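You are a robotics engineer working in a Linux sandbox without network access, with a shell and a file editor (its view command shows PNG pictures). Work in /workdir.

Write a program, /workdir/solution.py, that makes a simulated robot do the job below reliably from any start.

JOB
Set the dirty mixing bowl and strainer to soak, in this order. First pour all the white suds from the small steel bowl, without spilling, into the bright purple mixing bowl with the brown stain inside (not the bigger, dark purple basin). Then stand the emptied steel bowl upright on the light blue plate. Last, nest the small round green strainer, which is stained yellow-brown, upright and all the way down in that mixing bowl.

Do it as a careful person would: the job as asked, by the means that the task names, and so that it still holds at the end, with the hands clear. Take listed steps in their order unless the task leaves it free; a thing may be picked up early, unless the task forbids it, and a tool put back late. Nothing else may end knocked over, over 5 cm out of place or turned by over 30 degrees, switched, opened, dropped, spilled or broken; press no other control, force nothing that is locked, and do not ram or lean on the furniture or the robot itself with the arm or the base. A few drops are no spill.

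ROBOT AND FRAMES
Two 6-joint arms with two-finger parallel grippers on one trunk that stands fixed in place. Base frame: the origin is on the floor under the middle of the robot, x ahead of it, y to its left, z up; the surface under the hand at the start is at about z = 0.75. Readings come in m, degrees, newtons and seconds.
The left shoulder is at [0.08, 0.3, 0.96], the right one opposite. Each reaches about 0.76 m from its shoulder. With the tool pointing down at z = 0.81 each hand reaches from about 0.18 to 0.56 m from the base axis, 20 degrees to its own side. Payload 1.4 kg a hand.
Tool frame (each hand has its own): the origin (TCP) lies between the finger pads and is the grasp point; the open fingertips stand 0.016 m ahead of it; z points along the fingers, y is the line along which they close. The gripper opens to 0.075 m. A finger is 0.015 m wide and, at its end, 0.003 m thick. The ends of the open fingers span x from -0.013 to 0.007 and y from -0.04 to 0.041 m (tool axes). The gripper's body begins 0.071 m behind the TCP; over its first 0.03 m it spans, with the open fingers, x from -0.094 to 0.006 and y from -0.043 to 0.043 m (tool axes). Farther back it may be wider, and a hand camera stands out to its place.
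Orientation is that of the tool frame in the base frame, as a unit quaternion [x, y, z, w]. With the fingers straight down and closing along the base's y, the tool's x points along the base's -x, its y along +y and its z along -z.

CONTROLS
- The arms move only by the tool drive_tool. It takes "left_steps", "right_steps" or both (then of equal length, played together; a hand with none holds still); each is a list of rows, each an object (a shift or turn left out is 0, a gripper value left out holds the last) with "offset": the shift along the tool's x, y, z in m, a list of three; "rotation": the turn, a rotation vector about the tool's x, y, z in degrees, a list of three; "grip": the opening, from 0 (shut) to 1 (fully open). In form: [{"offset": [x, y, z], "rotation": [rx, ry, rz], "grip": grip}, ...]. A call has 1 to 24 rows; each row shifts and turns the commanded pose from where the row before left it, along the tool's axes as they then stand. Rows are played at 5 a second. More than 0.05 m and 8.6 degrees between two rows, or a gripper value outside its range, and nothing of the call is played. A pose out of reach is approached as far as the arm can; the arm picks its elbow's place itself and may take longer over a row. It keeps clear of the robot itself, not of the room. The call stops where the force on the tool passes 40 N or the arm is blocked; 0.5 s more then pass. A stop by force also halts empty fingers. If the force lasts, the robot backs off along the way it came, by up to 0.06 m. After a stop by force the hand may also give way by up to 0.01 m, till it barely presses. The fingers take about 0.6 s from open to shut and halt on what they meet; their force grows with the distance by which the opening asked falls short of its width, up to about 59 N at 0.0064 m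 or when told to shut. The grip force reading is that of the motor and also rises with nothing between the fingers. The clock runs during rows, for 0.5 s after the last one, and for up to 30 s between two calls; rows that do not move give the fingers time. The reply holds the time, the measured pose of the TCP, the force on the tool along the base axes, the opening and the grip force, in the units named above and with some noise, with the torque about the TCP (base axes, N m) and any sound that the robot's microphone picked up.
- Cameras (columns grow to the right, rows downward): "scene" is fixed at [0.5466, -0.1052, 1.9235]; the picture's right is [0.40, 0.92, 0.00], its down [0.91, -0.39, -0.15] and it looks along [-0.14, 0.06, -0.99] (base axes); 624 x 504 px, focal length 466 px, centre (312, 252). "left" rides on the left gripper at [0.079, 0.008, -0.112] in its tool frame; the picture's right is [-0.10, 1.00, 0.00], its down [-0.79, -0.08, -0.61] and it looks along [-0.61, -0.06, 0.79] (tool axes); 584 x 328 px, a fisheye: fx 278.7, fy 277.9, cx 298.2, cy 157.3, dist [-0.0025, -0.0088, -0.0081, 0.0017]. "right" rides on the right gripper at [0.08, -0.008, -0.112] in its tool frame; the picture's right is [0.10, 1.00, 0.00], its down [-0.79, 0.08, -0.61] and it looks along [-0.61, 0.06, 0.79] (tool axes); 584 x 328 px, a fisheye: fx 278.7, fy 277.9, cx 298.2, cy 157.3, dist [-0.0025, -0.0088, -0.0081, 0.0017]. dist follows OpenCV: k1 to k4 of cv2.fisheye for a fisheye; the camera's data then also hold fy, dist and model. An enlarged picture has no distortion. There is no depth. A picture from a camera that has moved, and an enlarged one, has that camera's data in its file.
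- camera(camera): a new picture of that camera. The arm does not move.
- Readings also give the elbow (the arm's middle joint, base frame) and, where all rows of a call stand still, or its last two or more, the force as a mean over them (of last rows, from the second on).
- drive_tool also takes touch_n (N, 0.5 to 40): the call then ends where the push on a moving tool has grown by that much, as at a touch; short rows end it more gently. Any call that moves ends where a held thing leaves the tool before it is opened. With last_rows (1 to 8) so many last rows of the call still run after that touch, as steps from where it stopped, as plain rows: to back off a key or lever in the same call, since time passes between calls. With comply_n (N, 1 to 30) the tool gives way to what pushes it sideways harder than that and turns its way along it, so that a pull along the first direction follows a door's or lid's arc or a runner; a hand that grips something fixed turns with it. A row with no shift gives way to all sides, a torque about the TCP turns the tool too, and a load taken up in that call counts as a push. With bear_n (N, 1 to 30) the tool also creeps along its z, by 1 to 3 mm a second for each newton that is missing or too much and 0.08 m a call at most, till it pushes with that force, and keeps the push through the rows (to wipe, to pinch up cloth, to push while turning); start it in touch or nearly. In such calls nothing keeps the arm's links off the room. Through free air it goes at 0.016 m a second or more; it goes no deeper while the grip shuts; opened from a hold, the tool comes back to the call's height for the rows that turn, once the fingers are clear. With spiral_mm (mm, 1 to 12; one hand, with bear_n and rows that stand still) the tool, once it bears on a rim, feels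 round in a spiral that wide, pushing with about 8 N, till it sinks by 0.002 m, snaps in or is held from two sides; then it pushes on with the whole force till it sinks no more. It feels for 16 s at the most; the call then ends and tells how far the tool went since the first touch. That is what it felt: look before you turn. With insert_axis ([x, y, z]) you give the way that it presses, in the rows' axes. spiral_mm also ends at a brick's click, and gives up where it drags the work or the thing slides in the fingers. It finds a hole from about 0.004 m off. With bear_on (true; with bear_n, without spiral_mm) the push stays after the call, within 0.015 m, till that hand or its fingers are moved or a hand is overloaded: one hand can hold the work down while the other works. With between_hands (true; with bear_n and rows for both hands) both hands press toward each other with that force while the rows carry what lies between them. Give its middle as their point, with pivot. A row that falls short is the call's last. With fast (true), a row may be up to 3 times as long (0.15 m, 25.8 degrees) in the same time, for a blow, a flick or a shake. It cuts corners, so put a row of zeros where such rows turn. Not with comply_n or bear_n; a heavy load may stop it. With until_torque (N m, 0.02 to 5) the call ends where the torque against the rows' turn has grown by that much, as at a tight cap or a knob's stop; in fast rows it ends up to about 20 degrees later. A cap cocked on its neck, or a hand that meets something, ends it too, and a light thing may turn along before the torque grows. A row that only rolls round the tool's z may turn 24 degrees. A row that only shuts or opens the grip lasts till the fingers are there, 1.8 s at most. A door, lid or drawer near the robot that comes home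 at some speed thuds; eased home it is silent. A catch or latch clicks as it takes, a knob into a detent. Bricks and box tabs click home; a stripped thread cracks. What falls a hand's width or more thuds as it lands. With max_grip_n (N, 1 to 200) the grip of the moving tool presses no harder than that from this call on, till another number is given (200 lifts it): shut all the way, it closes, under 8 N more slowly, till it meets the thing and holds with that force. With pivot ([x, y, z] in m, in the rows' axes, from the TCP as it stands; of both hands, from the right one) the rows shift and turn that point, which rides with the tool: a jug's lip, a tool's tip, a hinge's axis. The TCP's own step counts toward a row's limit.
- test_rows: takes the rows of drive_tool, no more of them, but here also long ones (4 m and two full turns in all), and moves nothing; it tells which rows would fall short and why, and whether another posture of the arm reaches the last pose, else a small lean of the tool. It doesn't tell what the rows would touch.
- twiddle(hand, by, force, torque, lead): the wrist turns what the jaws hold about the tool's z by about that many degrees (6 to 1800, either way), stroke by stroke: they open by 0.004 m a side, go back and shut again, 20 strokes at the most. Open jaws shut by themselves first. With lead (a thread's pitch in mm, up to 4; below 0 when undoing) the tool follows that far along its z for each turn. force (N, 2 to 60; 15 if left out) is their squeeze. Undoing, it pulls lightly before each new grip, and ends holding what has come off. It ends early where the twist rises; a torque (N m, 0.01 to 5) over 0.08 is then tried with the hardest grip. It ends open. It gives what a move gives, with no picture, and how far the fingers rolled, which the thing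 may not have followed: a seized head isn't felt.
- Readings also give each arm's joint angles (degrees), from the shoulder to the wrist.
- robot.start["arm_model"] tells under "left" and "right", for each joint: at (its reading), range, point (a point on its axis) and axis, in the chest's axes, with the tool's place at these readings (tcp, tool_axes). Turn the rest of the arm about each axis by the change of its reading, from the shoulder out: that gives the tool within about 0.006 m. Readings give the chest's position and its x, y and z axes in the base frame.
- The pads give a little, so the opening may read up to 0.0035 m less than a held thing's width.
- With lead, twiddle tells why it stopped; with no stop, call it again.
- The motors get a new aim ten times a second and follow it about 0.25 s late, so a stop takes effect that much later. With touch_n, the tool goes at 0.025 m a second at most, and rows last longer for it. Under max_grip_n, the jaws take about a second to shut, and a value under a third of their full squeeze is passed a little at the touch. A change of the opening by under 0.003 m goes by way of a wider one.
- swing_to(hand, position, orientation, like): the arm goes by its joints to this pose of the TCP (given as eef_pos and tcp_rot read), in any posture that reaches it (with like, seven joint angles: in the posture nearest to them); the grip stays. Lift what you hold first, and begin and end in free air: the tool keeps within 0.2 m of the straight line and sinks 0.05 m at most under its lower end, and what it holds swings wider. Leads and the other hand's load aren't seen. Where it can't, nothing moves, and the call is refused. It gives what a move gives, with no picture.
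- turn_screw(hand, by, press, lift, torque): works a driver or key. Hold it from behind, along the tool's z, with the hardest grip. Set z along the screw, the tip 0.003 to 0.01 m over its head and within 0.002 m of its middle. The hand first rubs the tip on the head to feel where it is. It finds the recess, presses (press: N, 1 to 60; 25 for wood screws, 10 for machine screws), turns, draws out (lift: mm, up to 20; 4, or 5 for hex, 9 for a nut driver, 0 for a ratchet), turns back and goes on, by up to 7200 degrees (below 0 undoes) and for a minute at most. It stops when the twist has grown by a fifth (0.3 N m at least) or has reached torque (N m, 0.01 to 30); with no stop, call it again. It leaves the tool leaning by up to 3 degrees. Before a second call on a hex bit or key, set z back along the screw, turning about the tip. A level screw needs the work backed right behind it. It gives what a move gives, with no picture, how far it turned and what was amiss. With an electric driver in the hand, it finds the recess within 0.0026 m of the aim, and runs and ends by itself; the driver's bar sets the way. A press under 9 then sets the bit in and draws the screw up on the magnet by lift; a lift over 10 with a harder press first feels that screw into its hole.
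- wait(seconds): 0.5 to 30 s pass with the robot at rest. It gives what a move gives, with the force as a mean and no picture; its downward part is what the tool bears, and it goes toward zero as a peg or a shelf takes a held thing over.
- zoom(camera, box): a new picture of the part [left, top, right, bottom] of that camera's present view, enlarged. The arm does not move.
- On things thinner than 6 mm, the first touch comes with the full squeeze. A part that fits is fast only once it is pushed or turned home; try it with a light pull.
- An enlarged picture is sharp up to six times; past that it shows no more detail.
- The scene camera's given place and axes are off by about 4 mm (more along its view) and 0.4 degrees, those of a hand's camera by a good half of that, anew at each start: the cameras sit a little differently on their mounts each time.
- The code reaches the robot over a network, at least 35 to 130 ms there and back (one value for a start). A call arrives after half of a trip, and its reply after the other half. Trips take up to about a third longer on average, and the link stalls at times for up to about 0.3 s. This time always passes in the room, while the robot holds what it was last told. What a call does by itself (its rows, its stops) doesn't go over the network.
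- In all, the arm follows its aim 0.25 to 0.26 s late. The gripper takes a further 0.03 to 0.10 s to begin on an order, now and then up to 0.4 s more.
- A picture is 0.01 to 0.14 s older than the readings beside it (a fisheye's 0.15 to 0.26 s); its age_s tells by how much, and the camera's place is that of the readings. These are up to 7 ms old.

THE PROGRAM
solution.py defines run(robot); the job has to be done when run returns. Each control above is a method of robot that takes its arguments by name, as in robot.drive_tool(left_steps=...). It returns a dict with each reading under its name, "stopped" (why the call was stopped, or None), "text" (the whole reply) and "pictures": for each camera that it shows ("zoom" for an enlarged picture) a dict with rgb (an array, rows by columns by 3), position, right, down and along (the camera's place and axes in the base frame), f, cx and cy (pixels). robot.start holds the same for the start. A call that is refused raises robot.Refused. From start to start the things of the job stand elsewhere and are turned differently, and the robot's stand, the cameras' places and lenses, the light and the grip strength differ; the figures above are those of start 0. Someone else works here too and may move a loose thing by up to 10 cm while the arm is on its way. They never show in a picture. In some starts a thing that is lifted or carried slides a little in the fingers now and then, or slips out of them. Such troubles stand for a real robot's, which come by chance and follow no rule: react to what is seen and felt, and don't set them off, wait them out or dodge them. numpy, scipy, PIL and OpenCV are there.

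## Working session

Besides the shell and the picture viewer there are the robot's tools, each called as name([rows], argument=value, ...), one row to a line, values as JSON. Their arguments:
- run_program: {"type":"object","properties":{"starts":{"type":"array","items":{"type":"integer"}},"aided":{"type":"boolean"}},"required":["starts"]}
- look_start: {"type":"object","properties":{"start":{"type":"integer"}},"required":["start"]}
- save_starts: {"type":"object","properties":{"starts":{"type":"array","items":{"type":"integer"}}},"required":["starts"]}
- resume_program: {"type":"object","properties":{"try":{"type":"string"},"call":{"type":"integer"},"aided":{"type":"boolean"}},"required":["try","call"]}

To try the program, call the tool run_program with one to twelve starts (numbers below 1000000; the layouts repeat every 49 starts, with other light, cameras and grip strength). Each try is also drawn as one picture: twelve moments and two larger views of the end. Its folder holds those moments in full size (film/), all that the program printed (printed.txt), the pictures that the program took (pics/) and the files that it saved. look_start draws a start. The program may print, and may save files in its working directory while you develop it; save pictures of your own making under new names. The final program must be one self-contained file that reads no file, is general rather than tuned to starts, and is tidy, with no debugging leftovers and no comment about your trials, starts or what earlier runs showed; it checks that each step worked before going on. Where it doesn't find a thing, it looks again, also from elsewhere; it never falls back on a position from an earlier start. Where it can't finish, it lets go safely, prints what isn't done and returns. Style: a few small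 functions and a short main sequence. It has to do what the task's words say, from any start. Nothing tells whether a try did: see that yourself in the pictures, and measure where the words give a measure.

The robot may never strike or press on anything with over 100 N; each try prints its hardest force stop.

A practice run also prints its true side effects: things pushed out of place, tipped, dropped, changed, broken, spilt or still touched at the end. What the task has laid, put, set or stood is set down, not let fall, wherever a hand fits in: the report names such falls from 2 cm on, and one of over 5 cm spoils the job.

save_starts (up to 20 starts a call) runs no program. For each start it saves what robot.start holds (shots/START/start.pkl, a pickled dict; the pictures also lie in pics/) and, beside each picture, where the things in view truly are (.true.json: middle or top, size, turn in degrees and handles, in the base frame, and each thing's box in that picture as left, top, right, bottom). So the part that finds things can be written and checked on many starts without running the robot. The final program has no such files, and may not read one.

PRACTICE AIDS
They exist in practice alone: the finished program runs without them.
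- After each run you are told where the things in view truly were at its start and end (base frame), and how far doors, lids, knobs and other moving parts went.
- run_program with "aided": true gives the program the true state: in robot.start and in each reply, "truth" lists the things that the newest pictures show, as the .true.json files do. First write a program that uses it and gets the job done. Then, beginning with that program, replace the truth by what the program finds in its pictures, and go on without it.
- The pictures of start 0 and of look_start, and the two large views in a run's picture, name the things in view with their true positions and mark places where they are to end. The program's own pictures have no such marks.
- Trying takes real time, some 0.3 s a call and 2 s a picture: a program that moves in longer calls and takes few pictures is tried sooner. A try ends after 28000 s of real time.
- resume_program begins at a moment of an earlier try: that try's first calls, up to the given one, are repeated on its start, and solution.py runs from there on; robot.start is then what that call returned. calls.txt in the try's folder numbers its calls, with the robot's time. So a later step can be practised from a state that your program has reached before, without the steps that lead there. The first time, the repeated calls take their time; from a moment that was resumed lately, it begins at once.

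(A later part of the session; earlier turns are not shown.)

View /workdir/view/m0.png

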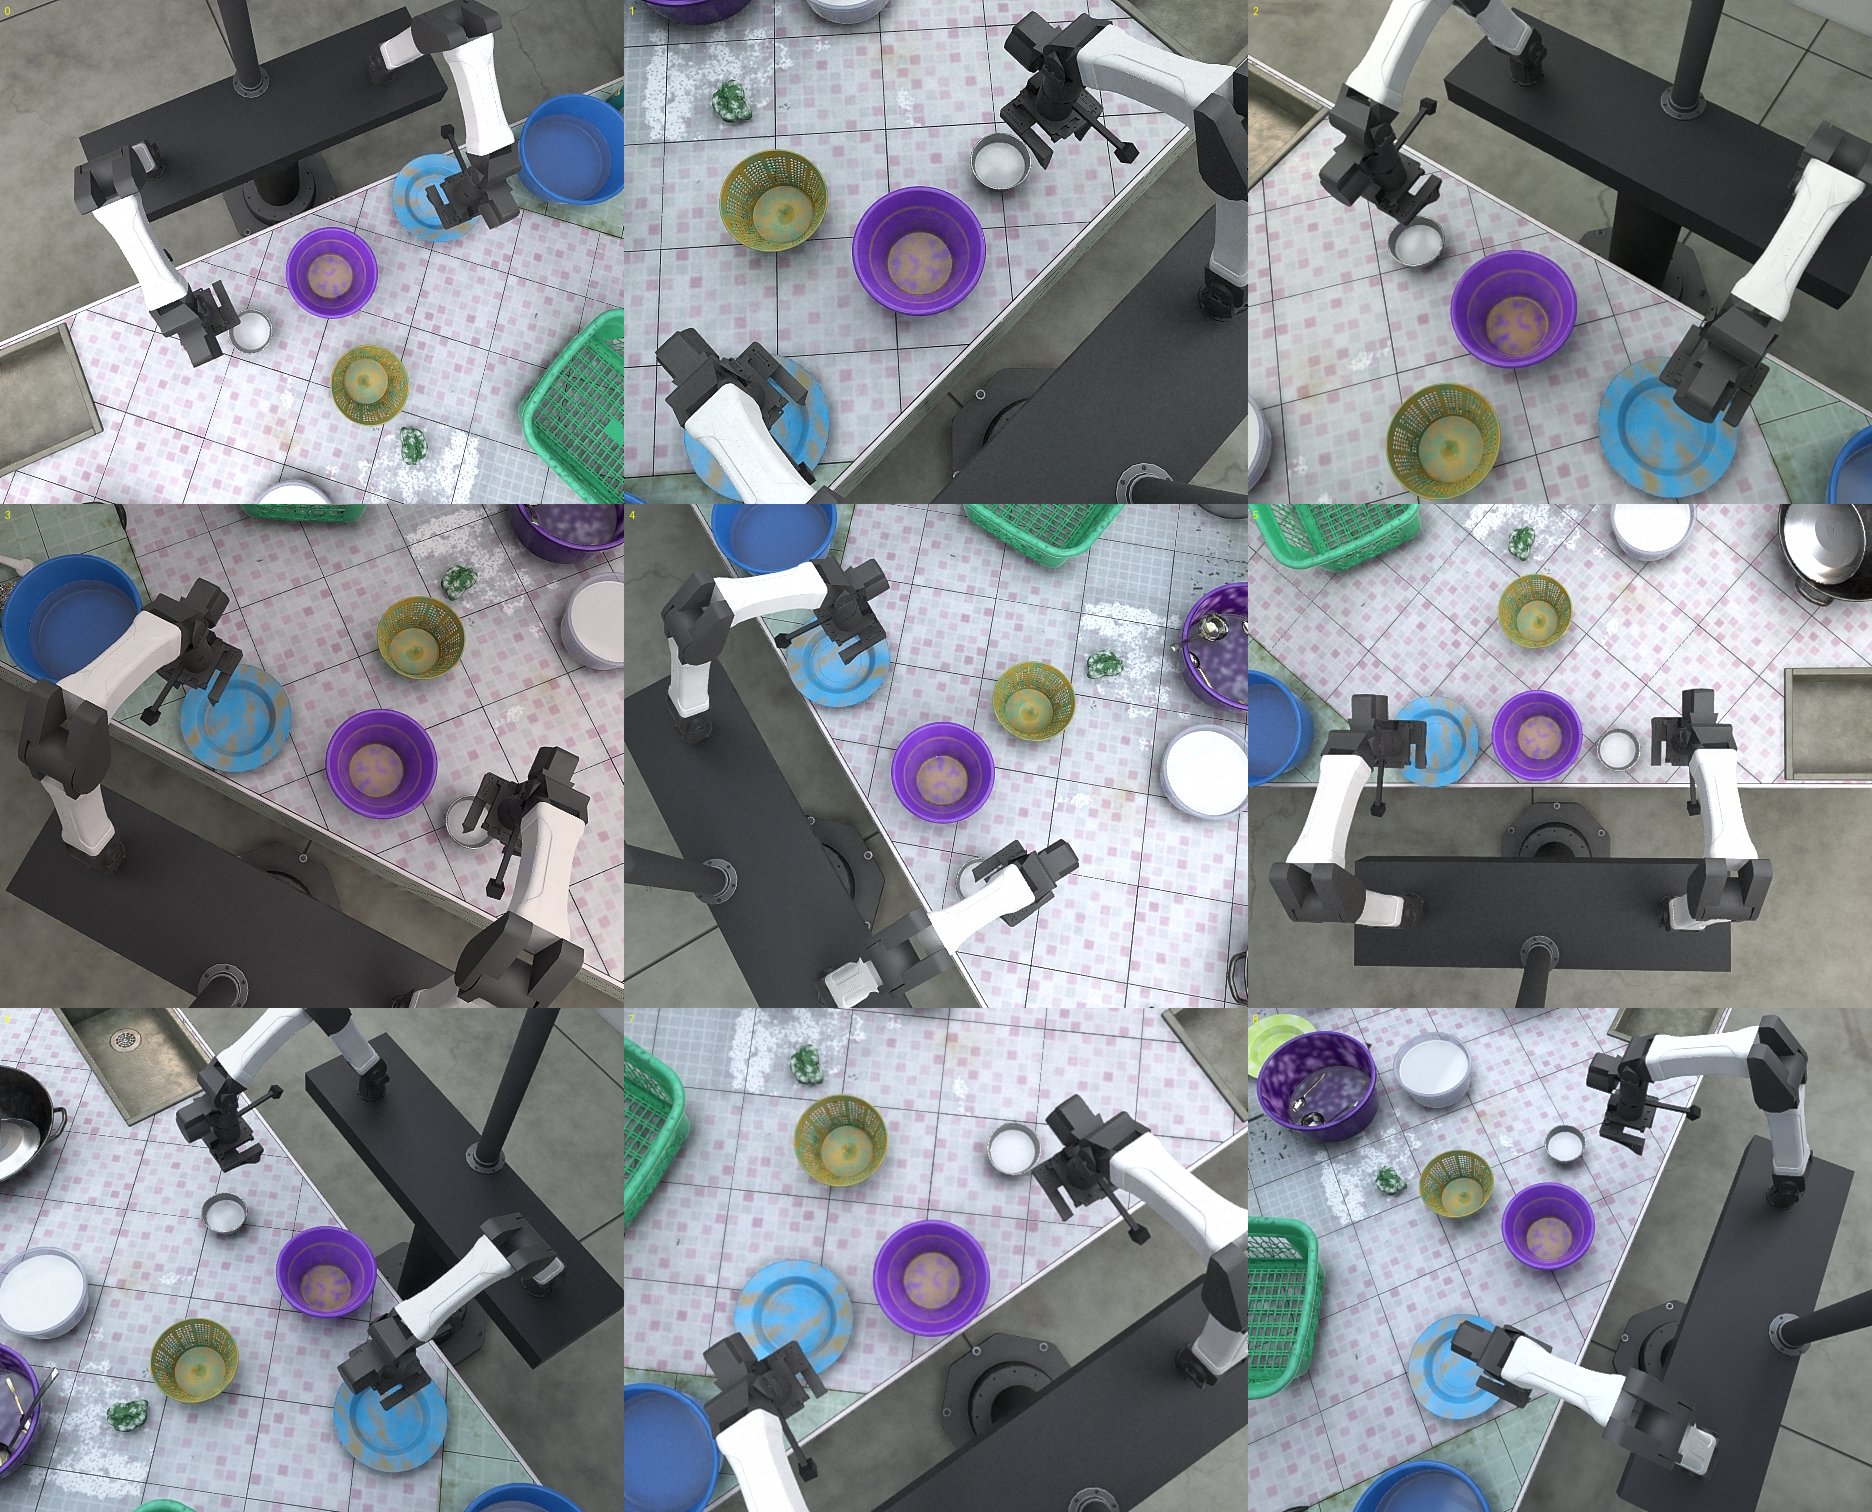

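```bash
cd /workdir; cat shots/16/pics/000_scene.true.json; cat > tools/tab.py <<'E'
import json,glob,pickle,numpy as np
names=set()
for s in range(40):
    T={}
    for c in ('left','right','scene'):
        for th in json.load(open(f'shots/{s}/pics/000_{c}.true.json'))['things']:
            if 'size' in th: T[th['name']]=th
            names.add(th['name'])
    d=pickle.load(open(f'shots/{s}/start.pkl','rb'))
    o=f'{s:2d} '
    for n in ('sauce bowl','mixing bowl','deep plate','deep strainer','rinsing basin'):
        th=T.get(n)
        if th: o+=f"{th['centre'][0]:.3f},{th['centre'][1]:+.3f} {th['size'][0]:.3f} {th['size'][2]:.3f} z{th['foot_top_z'][0]} | "
        else: o+=' none | '
    print(o, d['pictures']['scene']['position'], d['pictures']['scene']['f'], d['right_eef_pos'], d['chest position'])
print(names)
E
python3 tools/tab.py
```

```text
{"time_s": 0.0, "things": [{"name": "sauce bowl", "centre": [0.438, 0.021, 0.773], "size": [0.104, 0.104, 0.047], "yaw": -45.0, "tilt": 0, "foot_top_z": [0.75, 0.797], "box": [198, 378, 254, 435]}, {"name": "mixing bowl", "centre": [0.293, 0.254, 0.799], "size": [0.214, 0.214, 0.097], "yaw": -47.0, "tilt": 0, "foot_top_z": [0.75, 0.847], "box": [264, 243, 354, 355]}, {"name": "deep plate", "centre": [0.058, 0.512, 0.765], "size": [0.23, 0.23, 0.031], "yaw": 179.0, "tilt": 0, "foot_top_z": [0.75, 0.781], "box": [363, 105, 461, 211]}, {"name": "deep strainer", "centre": [0.503, 0.465, 0.792], "size": [0.176, 0.176, 0.084], "yaw": 146.0, "tilt": 0, "foot_top_z": [0.75, 0.834], "box": [412, 325, 506, 422]}, {"name": "purple bowl", "top": [0.293, 0.254, 0.754], "size": [0.085, 0.085], "yaw": -47.0}, {"name": "scouring pad", "centre": [0.636, 0.643, 0.761], "corners": [[0.647, 0.677, 0.758], [0.598, 0.651, 0.76], [0.607, 0.607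, 0.758], [0.677, 0.637, 0.759]], "top_z": 0.775, "box": [534, 391, 576, 433]}]} 0 0.506,-0.240 0.104 0.047 z0.75 | 0.459,-0.010 0.214 0.097 z0.75 | 0.387,+0.318 0.230 0.031 z0.75 | 0.726,-0.035 0.176 0.084 z0.75 | 0.425,+0.655 0.280 0.106 z0.75 |  [ 0.5466 -0.1052  1.9235] 466.4 [0.3974, -0.2995, 0.8851] [-0.0001, -0.0, 0.9602]
 1 0.472,-0.248 0.104 0.047 z0.75 | 0.449,-0.028 0.214 0.097 z0.75 | 0.438,+0.346 0.230 0.031 z0.75 | 0.680,+0.080 0.176 0.084 z0.75 | 0.425,+0.655 0.280 0.106 z0.75 |  [0.2273 0.1591 1.9079] 692.4 [0.3971, -0.3003, 0.8844] [-0.0, -0.0, 0.9598]
 2 0.461,-0.277 0.104 0.047 z0.75 | 0.484,-0.034 0.214 0.097 z0.75 | 0.496,+0.279 0.230 0.031 z0.75 | 0.722,-0.001 0.176 0.084 z0.75 | 0.425,+0.655 0.280 0.106 z0.75 |  [0.7892 0.2631 1.8495] 646.6 [0.3989, -0.2994, 0.8852] [0.0, -0.0002, 0.9599]
 3 0.433,-0.281 0.104 0.047 z0.75 | 0.446,-0.070 0.214 0.097 z0.75 | 0.409,+0.237 0.230 0.031 z0.75 | 0.716,-0.029 0.176 0.084 z0.75 | 0.425,+0.605 0.280 0.106 z0.75 |  [ 0.226  -0.0357  1.8919] 557.8 [0.398, -0.2971, 0.8845] [-0.0001, 0.0001, 0.9601]
 4 0.406,-0.268 0.104 0.047 z0.75 | 0.452,-0.036 0.214 0.097 z0.75 | 0.393,+0.319 0.230 0.031 z0.75 | 0.700,+0.000 0.176 0.084 z0.75 | 0.425,+0.655 0.280 0.106 z0.75 |  [ 0.2737 -0.2814  2.2265] 692.4 [0.3978, -0.2998, 0.8848] [-0.0002, 0.0001, 0.9602]
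 5 0.425,-0.187 0.104 0.047 z0.75 | 0.457,+0.008 0.214 0.097 z0.75 | 0.447,+0.275 0.230 0.031 z0.75 | 0.754,+0.014 0.176 0.084 z0.75 | 0.475,+0.705 0.280 0.106 z0.75 |  [ 0.3953 -0.0799  1.8825] 443.9 [0.3954, -0.301, 0.8843] [-0.0, 0.0001, 0.9599]
 6 0.509,-0.235 0.104 0.047 z0.75 | 0.408,+0.034 0.214 0.097 z0.75 | 0.457,+0.345 0.230 0.031 z0.75 | 0.736,+0.050 0.176 0.084 z0.75 | 0.425,+0.705 0.280 0.106 z0.75 |  [0.7732 0.5401 2.1727] 692.4 [0.3978, -0.3026, 0.8844] [0.0001, 0.0001, 0.96]
 7 0.567,-0.281 0.104 0.047 z0.75 | 0.450,-0.004 0.214 0.097 z0.75 | 0.541,+0.258 0.230 0.031 z0.75 | 0.761,-0.013 0.176 0.084 z0.75 | 0.475,+0.605 0.280 0.106 z0.75 |  [0.398  0.0184 1.8688] 561.5 [0.3979, -0.297, 0.8844] [-0.0002, -0.0, 0.96]
 8 0.584,-0.261 0.104 0.047 z0.75 | 0.521,-0.023 0.214 0.097 z0.75 | 0.573,+0.338 0.230 0.031 z0.75 | 0.767,-0.035 0.176 0.084 z0.75 | 0.475,+0.655 0.280 0.106 z0.75 |  [0.3331 0.335  1.8561] 477.3 [0.3994, -0.2999, 0.8844] [-0.0, -0.0001, 0.9601]
 9 0.412,-0.285 0.104 0.047 z0.75 | 0.446,-0.035 0.214 0.097 z0.75 | 0.538,+0.279 0.230 0.031 z0.75 | 0.736,-0.006 0.176 0.084 z0.75 | 0.475,+0.705 0.280 0.106 z0.75 |  [0.6208 0.055  2.2434] 692.4 [0.396, -0.3016, 0.8841] [-0.0002, -0.0001, 0.96]
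10 0.460,-0.186 0.104 0.047 z0.75 | 0.510,+0.001 0.214 0.097 z0.75 | 0.482,+0.346 0.230 0.031 z0.75 | 0.758,+0.050 0.176 0.084 z0.75 | 0.475,+0.655 0.280 0.106 z0.75 |  [0.5237 0.244  2.2844] 623.6 [0.3979, -0.3017, 0.8843] [0.0002, -0.0, 0.9599]
11 0.433,-0.392 0.104 0.047 z0.75 | 0.452,-0.025 0.214 0.097 z0.75 | 0.422,+0.300 0.230 0.031 z0.75 | 0.690,-0.017 0.176 0.084 z0.75 | 0.425,+0.605 0.280 0.106 z0.75 |  [ 0.6094 -0.2788  1.9338] 509.0 [0.3971, -0.3003, 0.8841] [0.0001, -0.0, 0.9599]
12 0.418,-0.144 0.104 0.047 z0.75 | 0.530,+0.040 0.214 0.097 z0.75 | 0.568,+0.350 0.230 0.031 z0.75 | 0.777,+0.037 0.176 0.084 z0.75 | 0.475,+0.705 0.280 0.106 z0.75 |  [0.6737 0.1526 1.8795] 490.4 [0.3984, -0.2997, 0.8857] [0.0, 0.0001, 0.9601]
13 0.390,-0.273 0.104 0.047 z0.75 | 0.443,-0.044 0.214 0.097 z0.75 | 0.480,+0.243 0.230 0.031 z0.75 | 0.714,-0.104 0.176 0.084 z0.75 | 0.425,+0.605 0.280 0.106 z0.75 |  [0.2295 0.0297 1.8647] 543.8 [0.3972, -0.3002, 0.8845] [0.0001, 0.0001, 0.9602]
14 0.483,-0.210 0.104 0.047 z0.75 | 0.480,-0.010 0.214 0.097 z0.75 | 0.500,+0.250 0.230 0.031 z0.75 | 0.728,+0.000 0.176 0.084 z0.75 | 0.425,+0.655 0.280 0.106 z0.75 |  [ 0.3202 -0.1046  1.8315] 531.3 [0.398, -0.3033, 0.8841] [0.0001, 0.0001, 0.9602]
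15 0.423,-0.308 0.104 0.047 z0.75 | 0.502,-0.055 0.214 0.097 z0.75 | 0.489,+0.384 0.230 0.031 z0.75 | 0.731,+0.099 0.176 0.084 z0.75 | 0.425,+0.705 0.280 0.106 z0.75 |  [0.5096 0.3154 2.305 ] 673.1 [0.3974, -0.3024, 0.8847] [-0.0, 0.0, 0.9599]
16 0.438,+0.021 0.104 0.047 z0.75 | 0.293,+0.254 0.214 0.097 z0.75 | 0.058,+0.512 0.230 0.031 z0.75 | 0.503,+0.465 0.176 0.084 z0.75 |  none |  [0.3896 0.2044 2.0531] 632.8 [0.396, -0.3001, 0.884] [0.0001, -0.0002, 0.96]
17 0.525,-0.275 0.104 0.047 z0.75 | 0.483,-0.066 0.214 0.097 z0.75 | 0.391,+0.250 0.230 0.031 z0.75 | 0.743,+0.019 0.176 0.084 z0.75 | 0.425,+0.655 0.280 0.106 z0.75 |  [ 0.4692 -0.154   1.9011] 631.0 [0.3983, -0.3034, 0.8844] [0.0, -0.0, 0.9599]
18 0.512,-0.347 0.104 0.047 z0.75 | 0.452,-0.081 0.214 0.097 z0.75 | 0.426,+0.228 0.230 0.031 z0.75 | 0.731,-0.065 0.176 0.084 z0.75 | 0.425,+0.605 0.280 0.106 z0.75 |  [ 0.2102 -0.1386  1.9554] 661.6 [0.299, -0.5679, 0.887] [0.0, 0.0001, 0.96]
19 0.567,-0.332 0.104 0.047 z0.75 | 0.487,-0.024 0.214 0.097 z0.75 | 0.480,+0.299 0.230 0.031 z0.75 | 0.720,+0.041 0.176 0.084 z0.75 | 0.475,+0.655 0.280 0.106 z0.75 |  [ 0.709  -0.2584  1.9558] 594.9 [0.3263, -0.5374, 0.8864] [-0.0002, -0.0001, 0.9599]
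20 0.516,-0.234 0.104 0.047 z0.75 | 0.427,+0.014 0.214 0.097 z0.75 | 0.514,+0.333 0.230 0.031 z0.75 | 0.720,+0.047 0.176 0.084 z0.75 | 0.425,+0.705 0.280 0.106 z0.75 |  [0.4865 0.3479 1.8713] 496.8 [0.3977, -0.2976, 0.8746] [0.0, -0.0, 0.9599]
21 0.378,-0.295 0.104 0.047 z0.75 | 0.453,-0.035 0.214 0.097 z0.75 | 0.500,+0.250 0.230 0.031 z0.75 | 0.680,+0.080 0.176 0.084 z0.75 | 0.425,+0.655 0.280 0.106 z0.75 |  [0.1754 0.042  1.8342] 683.0 [0.3969, -0.3005, 0.8848] [-0.0001, 0.0, 0.96]
22 0.510,-0.320 0.104 0.047 z0.75 | 0.450,-0.086 0.214 0.097 z0.75 | 0.431,+0.262 0.230 0.031 z0.75 | 0.728,-0.086 0.176 0.084 z0.75 | 0.425,+0.605 0.280 0.106 z0.75 |  [ 0.4355 -0.2079  1.9957] 669.5 [0.3009, -0.5632, 0.8867] [0.0, -0.0, 0.9601]
23 0.409,-0.322 0.104 0.047 z0.75 | 0.436,-0.038 0.214 0.097 z0.75 | 0.430,+0.234 0.230 0.031 z0.75 | 0.706,-0.043 0.176 0.084 z0.75 | 0.425,+0.655 0.280 0.106 z0.75 |  [ 0.4365 -0.1025  1.9001] 673.4 [0.3981, -0.303, 0.8845] [0.0, 0.0001, 0.9599]
24 0.375,-0.253 0.104 0.047 z0.75 | 0.458,+0.051 0.214 0.097 z0.75 | 0.529,+0.412 0.230 0.031 z0.75 | 0.741,+0.085 0.176 0.084 z0.75 | 0.425,+0.705 0.280 0.106 z0.75 |  [0.6799 0.2748 1.9484] 629.7 [0.3984, -0.2976, 0.8748] [-0.0, 0.0, 0.9601]
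25 0.390,-0.324 0.104 0.047 z0.75 | 0.455,-0.035 0.214 0.097 z0.75 | 0.385,+0.289 0.230 0.031 z0.75 | 0.680,+0.080 0.176 0.084 z0.75 | 0.425,+0.655 0.280 0.106 z0.75 |  [ 0.2432 -0.0874  1.8983] 634.2 [0.398, -0.301, 0.8844] [-0.0001, -0.0001, 0.96]
26 0.583,-0.321 0.104 0.047 z0.75 | 0.474,-0.109 0.214 0.097 z0.75 | 0.529,+0.238 0.230 0.031 z0.75 | 0.737,-0.056 0.176 0.084 z0.75 | 0.525,+0.555 0.280 0.106 z0.75 |  [ 0.4164 -0.3239  1.9459] 680.7 [0.3001, -0.5658, 0.8855] [0.0001, 0.0001, 0.9599]
27 0.389,-0.264 0.104 0.047 z0.75 | 0.407,-0.045 0.214 0.097 z0.75 | 0.458,+0.308 0.230 0.031 z0.75 | 0.711,-0.031 0.176 0.084 z0.75 | 0.425,+0.655 0.280 0.106 z0.75 |  [0.8456 0.1239 2.2232] 692.4 [0.3983, -0.3022, 0.8844] [0.0, -0.0002, 0.96]
28 0.384,-0.246 0.104 0.047 z0.75 | 0.444,-0.012 0.214 0.097 z0.75 | 0.431,+0.293 0.230 0.031 z0.75 | 0.749,+0.008 0.176 0.084 z0.75 | 0.475,+0.655 0.280 0.106 z0.75 |  [0.2894 0.0199 1.8974] 518.4 [0.3972, -0.3015, 0.8842] [-0.0001, -0.0, 0.9601]
29 0.450,-0.403 0.104 0.047 z0.75 | 0.482,-0.167 0.214 0.097 z0.75 | 0.412,+0.268 0.230 0.031 z0.75 | 0.756,-0.058 0.176 0.084 z0.75 | 0.425,+0.605 0.280 0.106 z0.75 |  [ 0.4381 -0.3093  2.3192] 692.4 [0.3986, -0.2972, 0.8842] [0.0001, 0.0002, 0.96]
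30 0.467,-0.192 0.104 0.047 z0.75 | 0.464,+0.039 0.214 0.097 z0.75 | 0.533,+0.315 0.230 0.031 z0.75 | 0.772,+0.026 0.176 0.084 z0.75 | 0.475,+0.705 0.280 0.106 z0.75 |  [ 0.4778 -0.1715  1.8561] 645.3 [0.3978, -0.3031, 0.8845] [-0.0001, -0.0, 0.9601]
31 0.418,-0.262 0.104 0.047 z0.75 | 0.454,+0.001 0.214 0.097 z0.75 | 0.437,+0.296 0.230 0.031 z0.75 | 0.716,+0.025 0.176 0.084 z0.75 | 0.425,+0.655 0.280 0.106 z0.75 |  [0.682  0.2768 1.8797] 649.1 [0.3974, -0.3006, 0.8849] [-0.0, 0.0, 0.9599]
32 0.525,-0.390 0.104 0.047 z0.75 | 0.422,-0.113 0.214 0.097 z0.75 | 0.436,+0.277 0.230 0.031 z0.75 | 0.728,-0.029 0.176 0.084 z0.75 | 0.425,+0.605 0.280 0.106 z0.75 |  [ 0.4279 -0.3542  1.9598] 575.6 [0.2948, -0.5688, 0.8876] [0.0001, -0.0001, 0.9598]
33 0.495,-0.198 0.104 0.047 z0.75 | 0.480,-0.010 0.214 0.097 z0.75 | 0.461,+0.286 0.230 0.031 z0.75 | 0.699,-0.062 0.176 0.084 z0.75 | 0.425,+0.655 0.280 0.106 z0.75 |  [ 0.6123 -0.2482  1.8582] 535.3 [0.3977, -0.3028, 0.8845] [-0.0, 0.0001, 0.9599]
34 0.525,-0.293 0.104 0.047 z0.75 | 0.478,-0.069 0.214 0.097 z0.75 | 0.472,+0.258 0.230 0.031 z0.75 | 0.774,+0.016 0.176 0.084 z0.75 | 0.475,+0.605 0.280 0.106 z0.75 |  [ 0.7514 -0.1804  1.8832] 540.2 [0.3984, -0.2991, 0.8841] [0.0, 0.0001, 0.9602]
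35 0.492,-0.254 0.104 0.047 z0.75 | 0.414,-0.032 0.214 0.097 z0.75 | 0.450,+0.265 0.230 0.031 z0.75 | 0.713,-0.084 0.176 0.084 z0.75 | 0.475,+0.605 0.280 0.106 z0.75 |  [ 0.5954 -0.2919  1.8488] 511.9 [0.3979, -0.2997, 0.8845] [0.0001, -0.0, 0.9599]
36 0.568,-0.257 0.104 0.047 z0.75 | 0.434,-0.052 0.214 0.097 z0.75 | 0.556,+0.293 0.230 0.031 z0.75 | 0.736,-0.040 0.176 0.084 z0.75 | 0.475,+0.605 0.280 0.106 z0.75 |  [ 0.315  -0.1285  1.8454] 616.5 [0.3976, -0.2977, 0.8845] [-0.0001, 0.0, 0.9598]
37 0.451,+0.030 0.104 0.047 z0.75 | 0.308,+0.247 0.214 0.097 z0.75 | 0.103,+0.504 0.230 0.031 z0.75 | 0.496,+0.510 0.176 0.084 z0.75 |  none |  [0.6664 0.2823 1.9908] 584.6 [0.3966, -0.3009, 0.8841] [0.0, -0.0, 0.96]
38 0.491,-0.360 0.104 0.047 z0.75 | 0.402,-0.107 0.214 0.097 z0.75 | 0.479,+0.311 0.230 0.031 z0.75 | 0.718,+0.042 0.176 0.084 z0.75 | 0.425,+0.655 0.280 0.106 z0.75 |  [0.602  0.0335 1.9892] 619.2 [0.3073, -0.5543, 0.8858] [-0.0001, -0.0, 0.96]
39 0.451,-0.238 0.104 0.047 z0.75 | 0.457,-0.028 0.214 0.097 z0.75 | 0.375,+0.274 0.230 0.031 z0.75 | 0.735,+0.006 0.176 0.084 z0.75 | 0.425,+0.655 0.280 0.106 z0.75 |  [ 0.3368 -0.1308  1.8966] 533.2 [0.3976, -0.3027, 0.8843] [0.0, 0.0, 0.9602]
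{'deep plate', 'rinsing basin', 'scouring pad', 'purple bowl', 'sauce bowl', 'deep strainer', 'mixing bowl'}
```

View /workdir/view/m9.png

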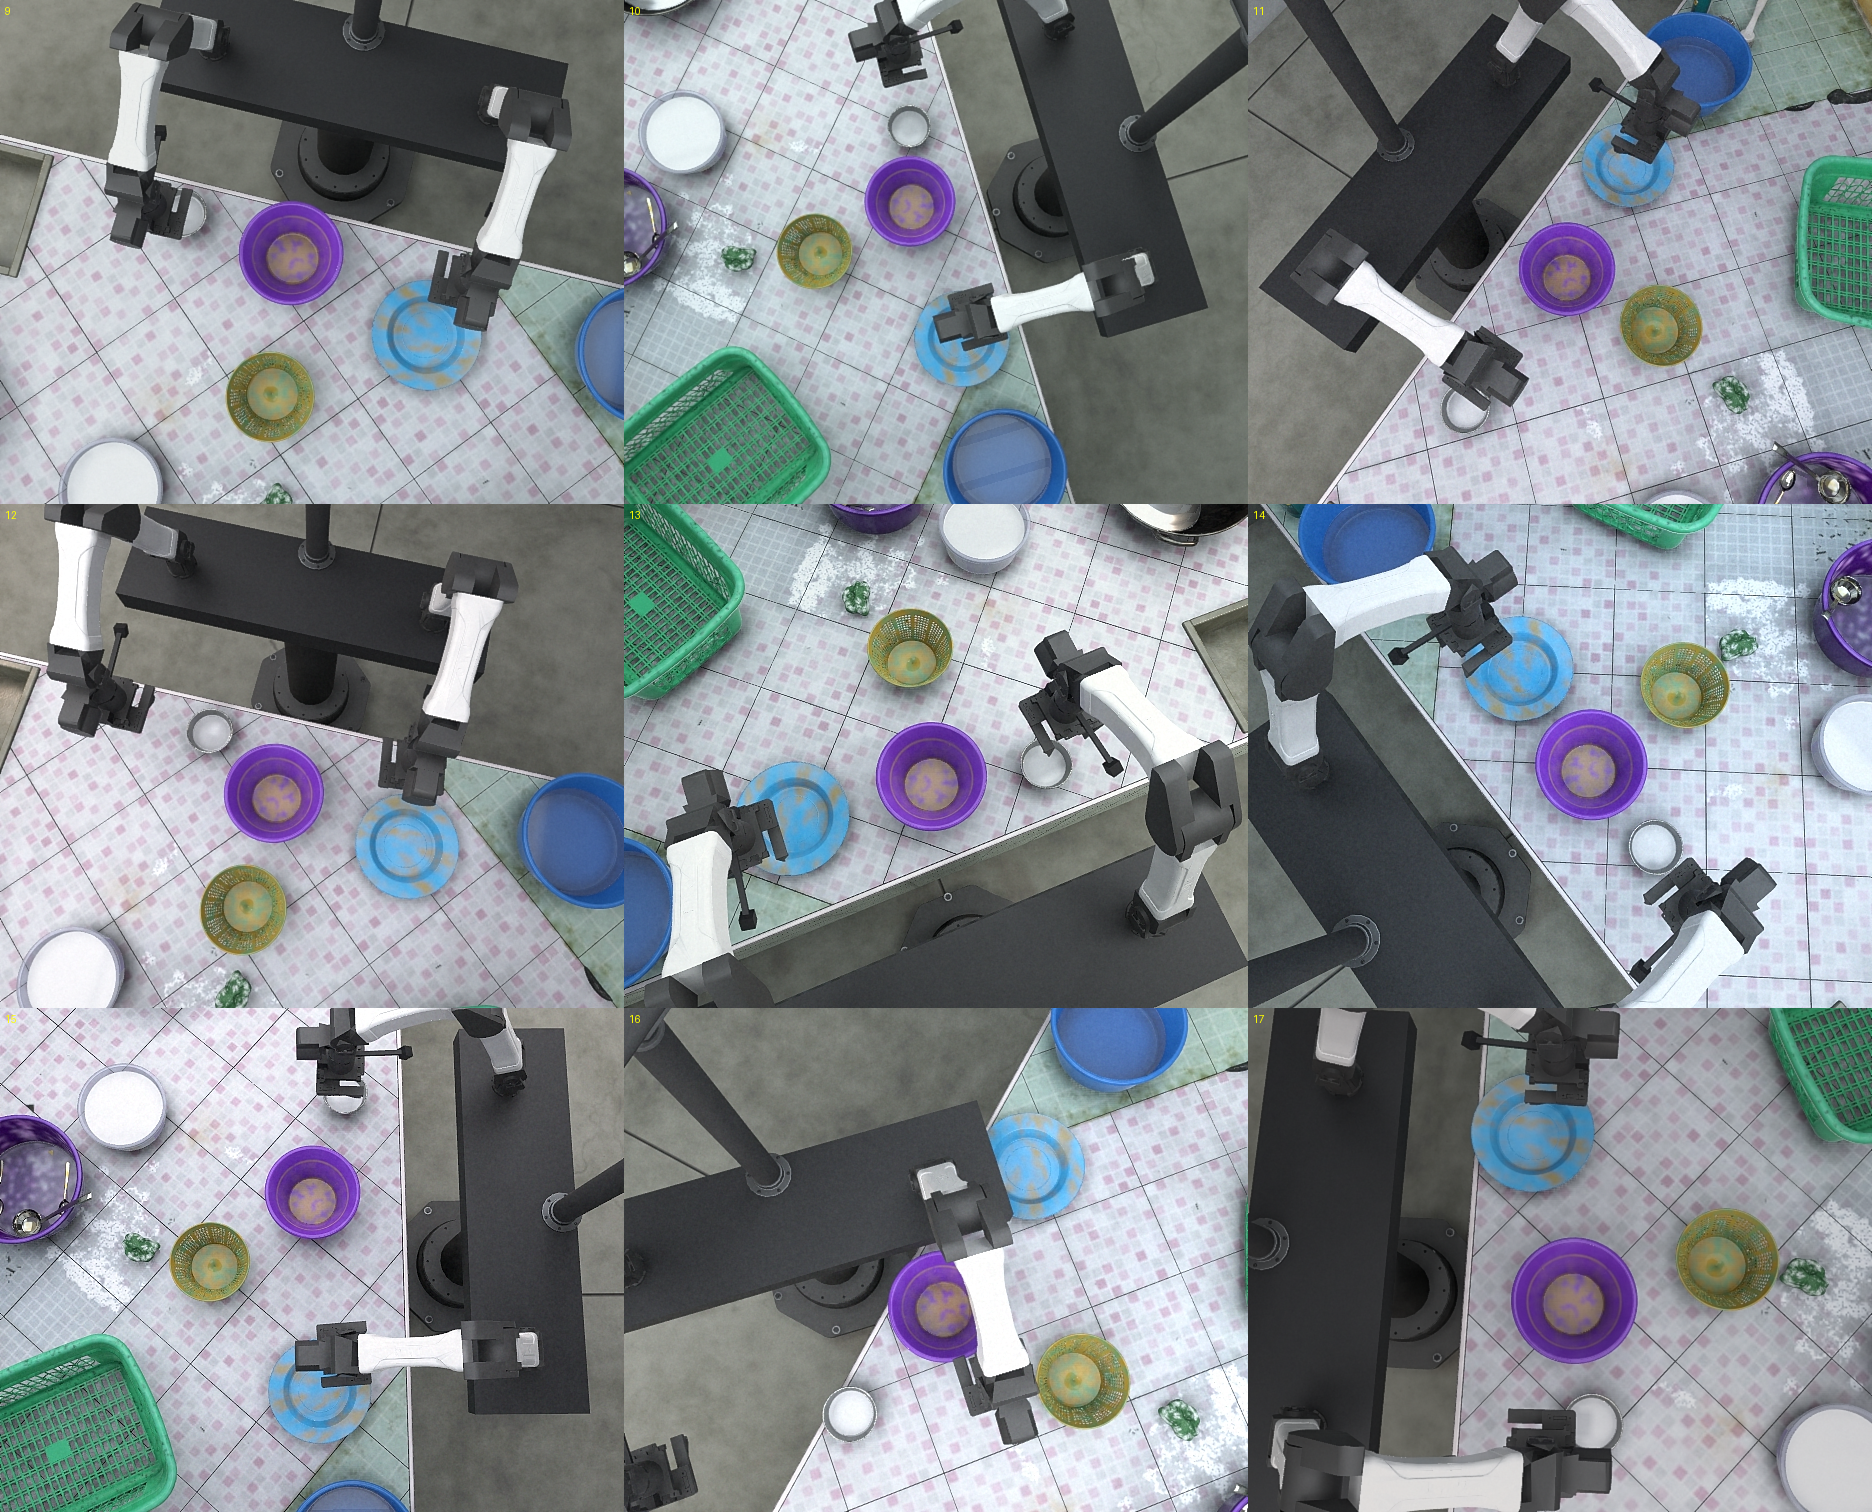

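View /workdir/view/m18.png

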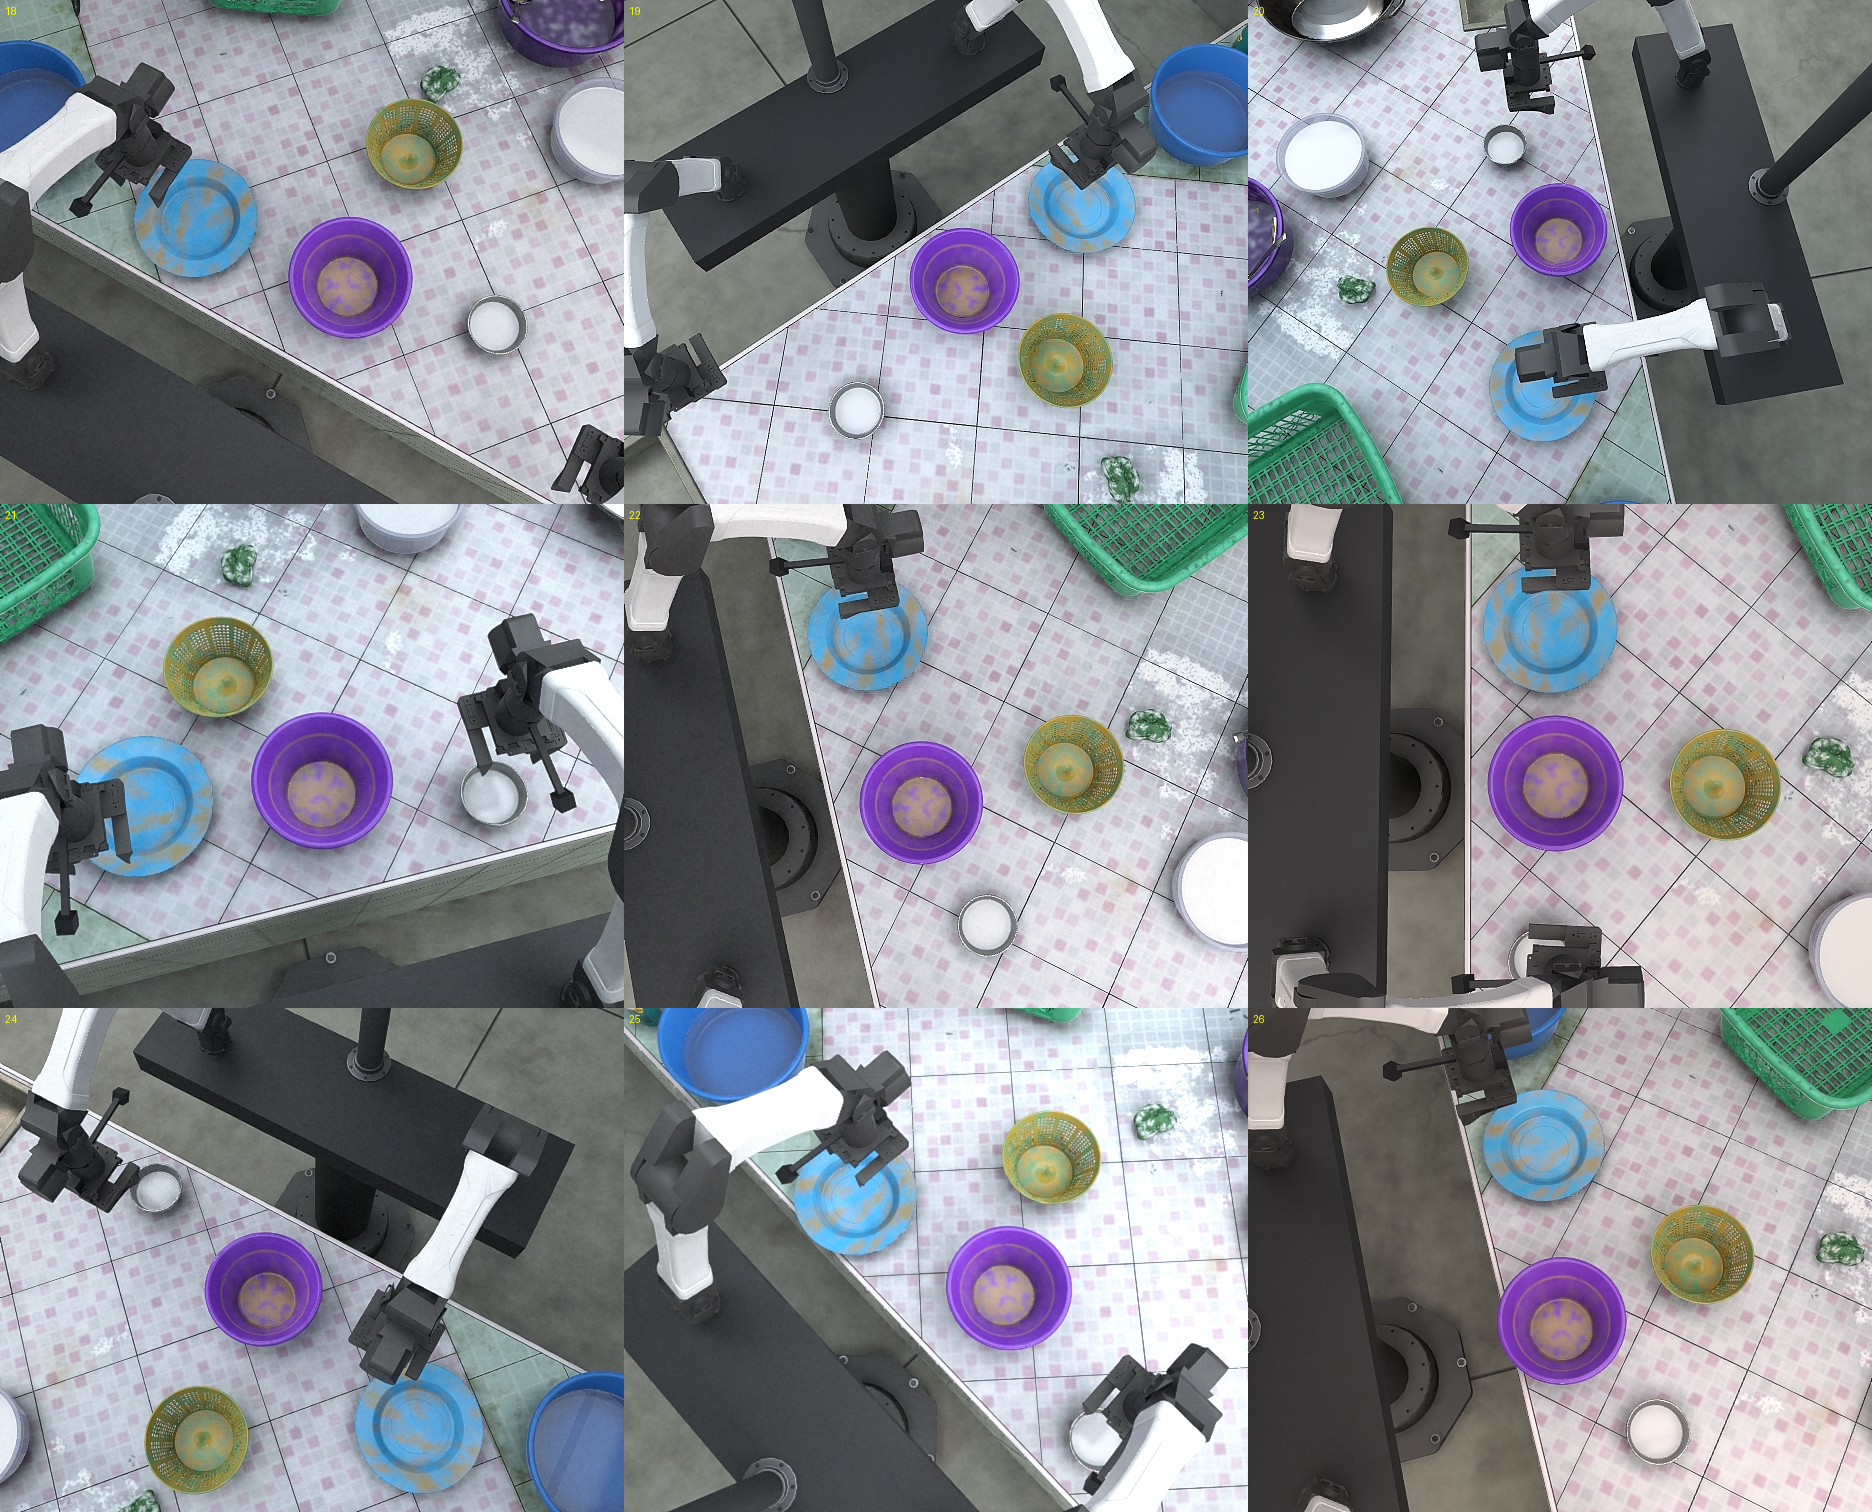

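save_starts(starts=[40,41,42,43,44,45,46,47,48])

```text
shots/40: start.pkl, pics/000_scene.true.json, pics/000_right.true.json, pics/000_left.true.json
shots/41: start.pkl, pics/000_scene.true.json, pics/000_right.true.json, pics/000_left.true.json
shots/42: start.pkl, pics/000_scene.true.json, pics/000_right.true.json, pics/000_left.true.json
shots/43: start.pkl, pics/000_scene.true.json, pics/000_right.true.json, pics/000_left.true.json
shots/44: start.pkl, pics/000_scene.true.json, pics/000_right.true.json, pics/000_left.true.json
shots/45: start.pkl, pics/000_scene.true.json, pics/000_right.true.json, pics/000_left.true.json
shots/46: start.pkl, pics/000_scene.true.json, pics/000_right.true.json, pics/000_left.true.json
shots/47: start.pkl, pics/000_scene.true.json, pics/000_right.true.json, pics/000_left.true.json
shots/48: start.pkl, pics/000_scene.true.json, pics/000_right.true.json, pics/000_left.true.json
```

```bash
cd /workdir; cat > tools/kin0.py <<'E'
import pickle,numpy as np
from scipy.spatial.transform import Rotation as Ro
np.set_printoptions(precision=4,suppress=True,linewidth=150)
def fk(m,q):
    R=np.eye(3);t=np.zeros(3);pts=[];axs=[]
    for i in range(7):
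        a=np.array(m['axis'][i]);p=np.array(m['point'][i])
        pts.append(R@p+t);axs.append(R@a)
        if np.linalg.norm(a)<.5: continue
        r=Ro.from_rotvec(a/np.linalg.norm(a)*np.radians(q[i]-m['at'][i])).as_matrix()
        t=t+R@(p-r@p);R=R@r
    return R@np.array(m['tcp'])+t,R@np.array(m['tool_axes']).T,np.array(pts),np.array(axs)
for s in (0,18,16,30):
    d=pickle.load(open(f'shots/{s}/start.pkl','rb'))
    for h in ('left','right'):
        m=d['arm_model'][h]
        p,R,pts,axs=fk(m,[0,0,0,90,0,90,0])
        print(s,h,m['at'],m['range'] if s==0 else '');print(p,R.T.ravel())
        if s==0: print(np.c_[pts,axs])
        print('cam', Ro.from_quat(d[h+'_tcp_rot']).inv().apply(d['pictures'][h]['position']-np.array(d[h+'_eef_pos'])), Ro.from_quat(d[h+'_tcp_rot']).inv().apply(d['pictures'][h]['along']),d['pictures'][h]['f'],d['pictures'][h]['cx'],d['pictures'][h]['cy'],d['pictures'][h]['dist'])
E
python3 tools/kin0.py; sed -i 's/range(40)/range(40,49)/' tools/tab.py; python3 tools/tab.py
```

```text
0 left [-0.25, 26.5, 0.0, 92.65, 61.59, 89.64, -0.27] [[-148.0, 173.0], [-88.0, 118.0], [0.0, 0.0], [2.0, 175.0], [-88.0, 88.0], [2.0, 178.0], [-118.0, 118.0]]
[0.5653 0.3    0.28  ] [-0.      0.0001 -1.      0.0001  1.      0.0001  1.     -0.0001 -0.    ]
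[[ 0.06    0.3    -0.0409  0.      0.     -1.    ]
 [ 0.08    0.3     0.      0.0001  1.      0.    ]
 [ 0.08    0.3     0.      0.      0.      0.    ]
 [ 0.08    0.3     0.264   0.0001  1.      0.    ]
 [ 0.325   0.2999  0.324   0.0001  1.      0.    ]
 [ 0.399   0.3     0.3634 -0.      0.      1.    ]
 [ 0.4343  0.3     0.324  -1.      0.0001  0.    ]]
cam [ 0.0798  0.0074 -0.112 ] [-0.6074 -0.0597  0.7921] 278.7 298.2 157.3 [-0.0025 -0.0088 -0.0081  0.0017]
0 right [-0.06, 26.7, 0.0, 93.28, 59.85, 89.65, -0.33] [[-148.0, 173.0], [-88.0, 118.0], [0.0, 0.0], [2.0, 175.0], [-88.0, 88.0], [2.0, 178.0], [-118.0, 118.0]]
[ 0.5653 -0.3     0.2801] [ 0.0001  0.0001 -1.     -0.0001  1.      0.0001  1.      0.      0.0001]
[[ 0.06   -0.3    -0.0409  0.      0.      1.    ]
 [ 0.08   -0.3     0.     -0.      1.      0.    ]
 [ 0.08   -0.3     0.      0.      0.      0.    ]
 [ 0.08   -0.3     0.264  -0.      1.      0.    ]
 [ 0.325  -0.3     0.324  -0.      1.     -0.    ]
 [ 0.399  -0.3     0.3635  0.0001  0.     -1.    ]
 [ 0.4343 -0.3     0.3241  1.      0.      0.0001]]
cam [ 0.0798 -0.0079 -0.1121] [-0.6076  0.0603  0.7919] 278.7 298.2 157.3 [-0.0025 -0.0088 -0.0081  0.0017]
18 left [-0.3, 26.67, 0.0, 93.17, 59.87, 90.4, -0.25] 
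[0.5653 0.3    0.28  ] [-0.0001 -0.0001 -1.      0.      1.     -0.      1.     -0.     -0.0001]
cam [ 0.0785  0.0079 -0.1118] [-0.6091 -0.0614  0.7906] 278.7 298.2 157.3 [-0.0025 -0.0088 -0.0081  0.0017]
18 right [-43.12, 27.57, 0.0, 91.51, 59.96, 90.76, -43.15] 
[ 0.5653 -0.3     0.28  ] [ 0.0001  0.     -1.      0.      1.      0.0001  1.     -0.      0.0001]
cam [ 0.0795 -0.0079 -0.1128] [-0.6094  0.0586  0.7907] 278.7 298.2 157.3 [-0.0025 -0.0088 -0.0081  0.0017]
16 left [0.12, 26.71, 0.0, 93.27, 59.72, 90.4, -0.27] 
[0.5654 0.3001 0.28  ] [-0.0001  0.0001 -1.     -0.0002  1.      0.0001  1.      0.0001 -0.0001]
cam [ 0.0804  0.0078 -0.1118] [-0.6078 -0.06    0.7918] 278.7 298.2 157.3 [-0.0025 -0.0088 -0.0081  0.0017]
16 right [0.22, 26.85, 0.0, 93.34, 60.09, 90.43, -0.31] 
[ 0.5653 -0.3     0.28  ] [-0.0001  0.0001 -1.     -0.      1.      0.      1.      0.0001 -0.    ]
cam [ 0.0797 -0.0075 -0.1124] [-0.6093  0.0571  0.7908] 278.7 298.2 157.3 [-0.0025 -0.0088 -0.0081  0.0017]
30 left [-0.19, 26.63, 0.0, 93.24, 59.59, 90.47, -0.2] 
[0.5653 0.2999 0.28  ] [ 0.      0.     -1.      0.0001  1.      0.0001  1.     -0.      0.    ]
cam [ 0.0798  0.007  -0.1118] [-0.6097 -0.0608  0.7903] 278.7 298.2 157.3 [-0.0025 -0.0088 -0.0081  0.0017]
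30 right [-0.27, 26.83, 0.0, 93.25, 59.78, 90.44, -0.33] 
[ 0.5653 -0.3     0.28  ] [ 0.0001  0.0002 -1.     -0.0001  1.      0.0001  1.      0.0001  0.0001]
cam [ 0.08   -0.0076 -0.1121] [-0.6087  0.0569  0.7913] 278.7 298.2 157.3 [-0.0025 -0.0088 -0.0081  0.0017]
40 0.362,-0.299 0.104 0.047 z0.75 | 0.480,-0.060 0.214 0.097 z0.75 | 0.430,+0.266 0.230 0.031 z0.75 | 0.680,+0.030 0.176 0.084 z0.75 | 0.425,+0.605 0.280 0.106 z0.75 |  [0.3396 0.1806 1.8957] 643.9 [0.3977, -0.2992, 0.8843] [0.0, 0.0, 0.96]
41 0.135,-0.476 0.104 0.047 z0.749 | 0.292,-0.292 0.214 0.097 z0.75 | 0.522,-0.088 0.230 0.031 z0.75 | 0.573,-0.389 0.176 0.084 z0.75 |  none |  [ 0.3466 -0.5306  1.9216] 642.7 [0.2401, -0.3124, 0.8729] [-0.0001, 0.0001, 0.9599]
42 0.476,-0.330 0.104 0.047 z0.75 | 0.430,-0.074 0.214 0.097 z0.75 | 0.428,+0.274 0.230 0.031 z0.75 | 0.710,-0.014 0.176 0.084 z0.75 | 0.425,+0.655 0.280 0.106 z0.75 |  [0.5871 0.1181 1.9384] 692.4 [0.3937, -0.3003, 0.8843] [-0.0001, 0.0001, 0.9601]
43 0.347,-0.297 0.104 0.047 z0.75 | 0.438,-0.021 0.214 0.097 z0.75 | 0.419,+0.289 0.230 0.031 z0.75 | 0.727,-0.026 0.176 0.084 z0.75 | 0.425,+0.655 0.280 0.106 z0.75 |  [0.5623 0.1042 1.9424] 674.8 [0.3969, -0.3028, 0.8846] [0.0, -0.0002, 0.96]
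44 0.393,-0.194 0.104 0.047 z0.75 | 0.427,+0.028 0.214 0.097 z0.75 | 0.433,+0.322 0.230 0.031 z0.75 | 0.745,+0.035 0.176 0.084 z0.75 | 0.475,+0.705 0.280 0.106 z0.75 |  [0.8269 0.4604 2.173 ] 692.4 [0.3976, -0.301, 0.885] [-0.0001, 0.0001, 0.9598]
45 0.485,+0.086 0.104 0.047 z0.75 | 0.296,+0.262 0.214 0.097 z0.75 | 0.091,+0.493 0.230 0.031 z0.75 | 0.535,+0.501 0.176 0.084 z0.75 |  none |  [0.443  0.688  1.9675] 586.7 [0.398, -0.3005, 0.8844] [-0.0001, -0.0001, 0.9599]
46 0.459,-0.233 0.104 0.047 z0.75 | 0.449,-0.040 0.214 0.097 z0.75 | 0.460,+0.267 0.230 0.031 z0.75 | 0.725,+0.024 0.176 0.084 z0.75 | 0.425,+0.655 0.280 0.106 z0.75 |  [ 0.4655 -0.1242  1.8707] 631.9 [0.3973, -0.3014, 0.8844] [-0.0, -0.0001, 0.96]
47 0.466,-0.276 0.104 0.047 z0.75 | 0.433,-0.029 0.214 0.097 z0.75 | 0.437,+0.247 0.230 0.031 z0.75 | 0.744,-0.005 0.176 0.084 z0.75 | 0.425,+0.605 0.280 0.106 z0.75 |  [0.9919 0.1807 2.1751] 692.4 [0.3999, -0.2978, 0.8845] [-0.0, -0.0001, 0.96]
48 0.513,-0.236 0.104 0.047 z0.75 | 0.433,+0.034 0.214 0.097 z0.75 | 0.492,+0.363 0.230 0.031 z0.75 | 0.699,+0.120 0.176 0.084 z0.75 | 0.425,+0.705 0.280 0.106 z0.75 |  [ 0.5529 -0.1573  1.8785] 539.8 [0.3963, -0.3012, 0.8846] [-0.0001, -0.0, 0.9599]
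{'sauce bowl', 'rinsing basin', 'purple bowl', 'mixing bowl', 'deep strainer', 'scouring pad', 'deep plate'}
```

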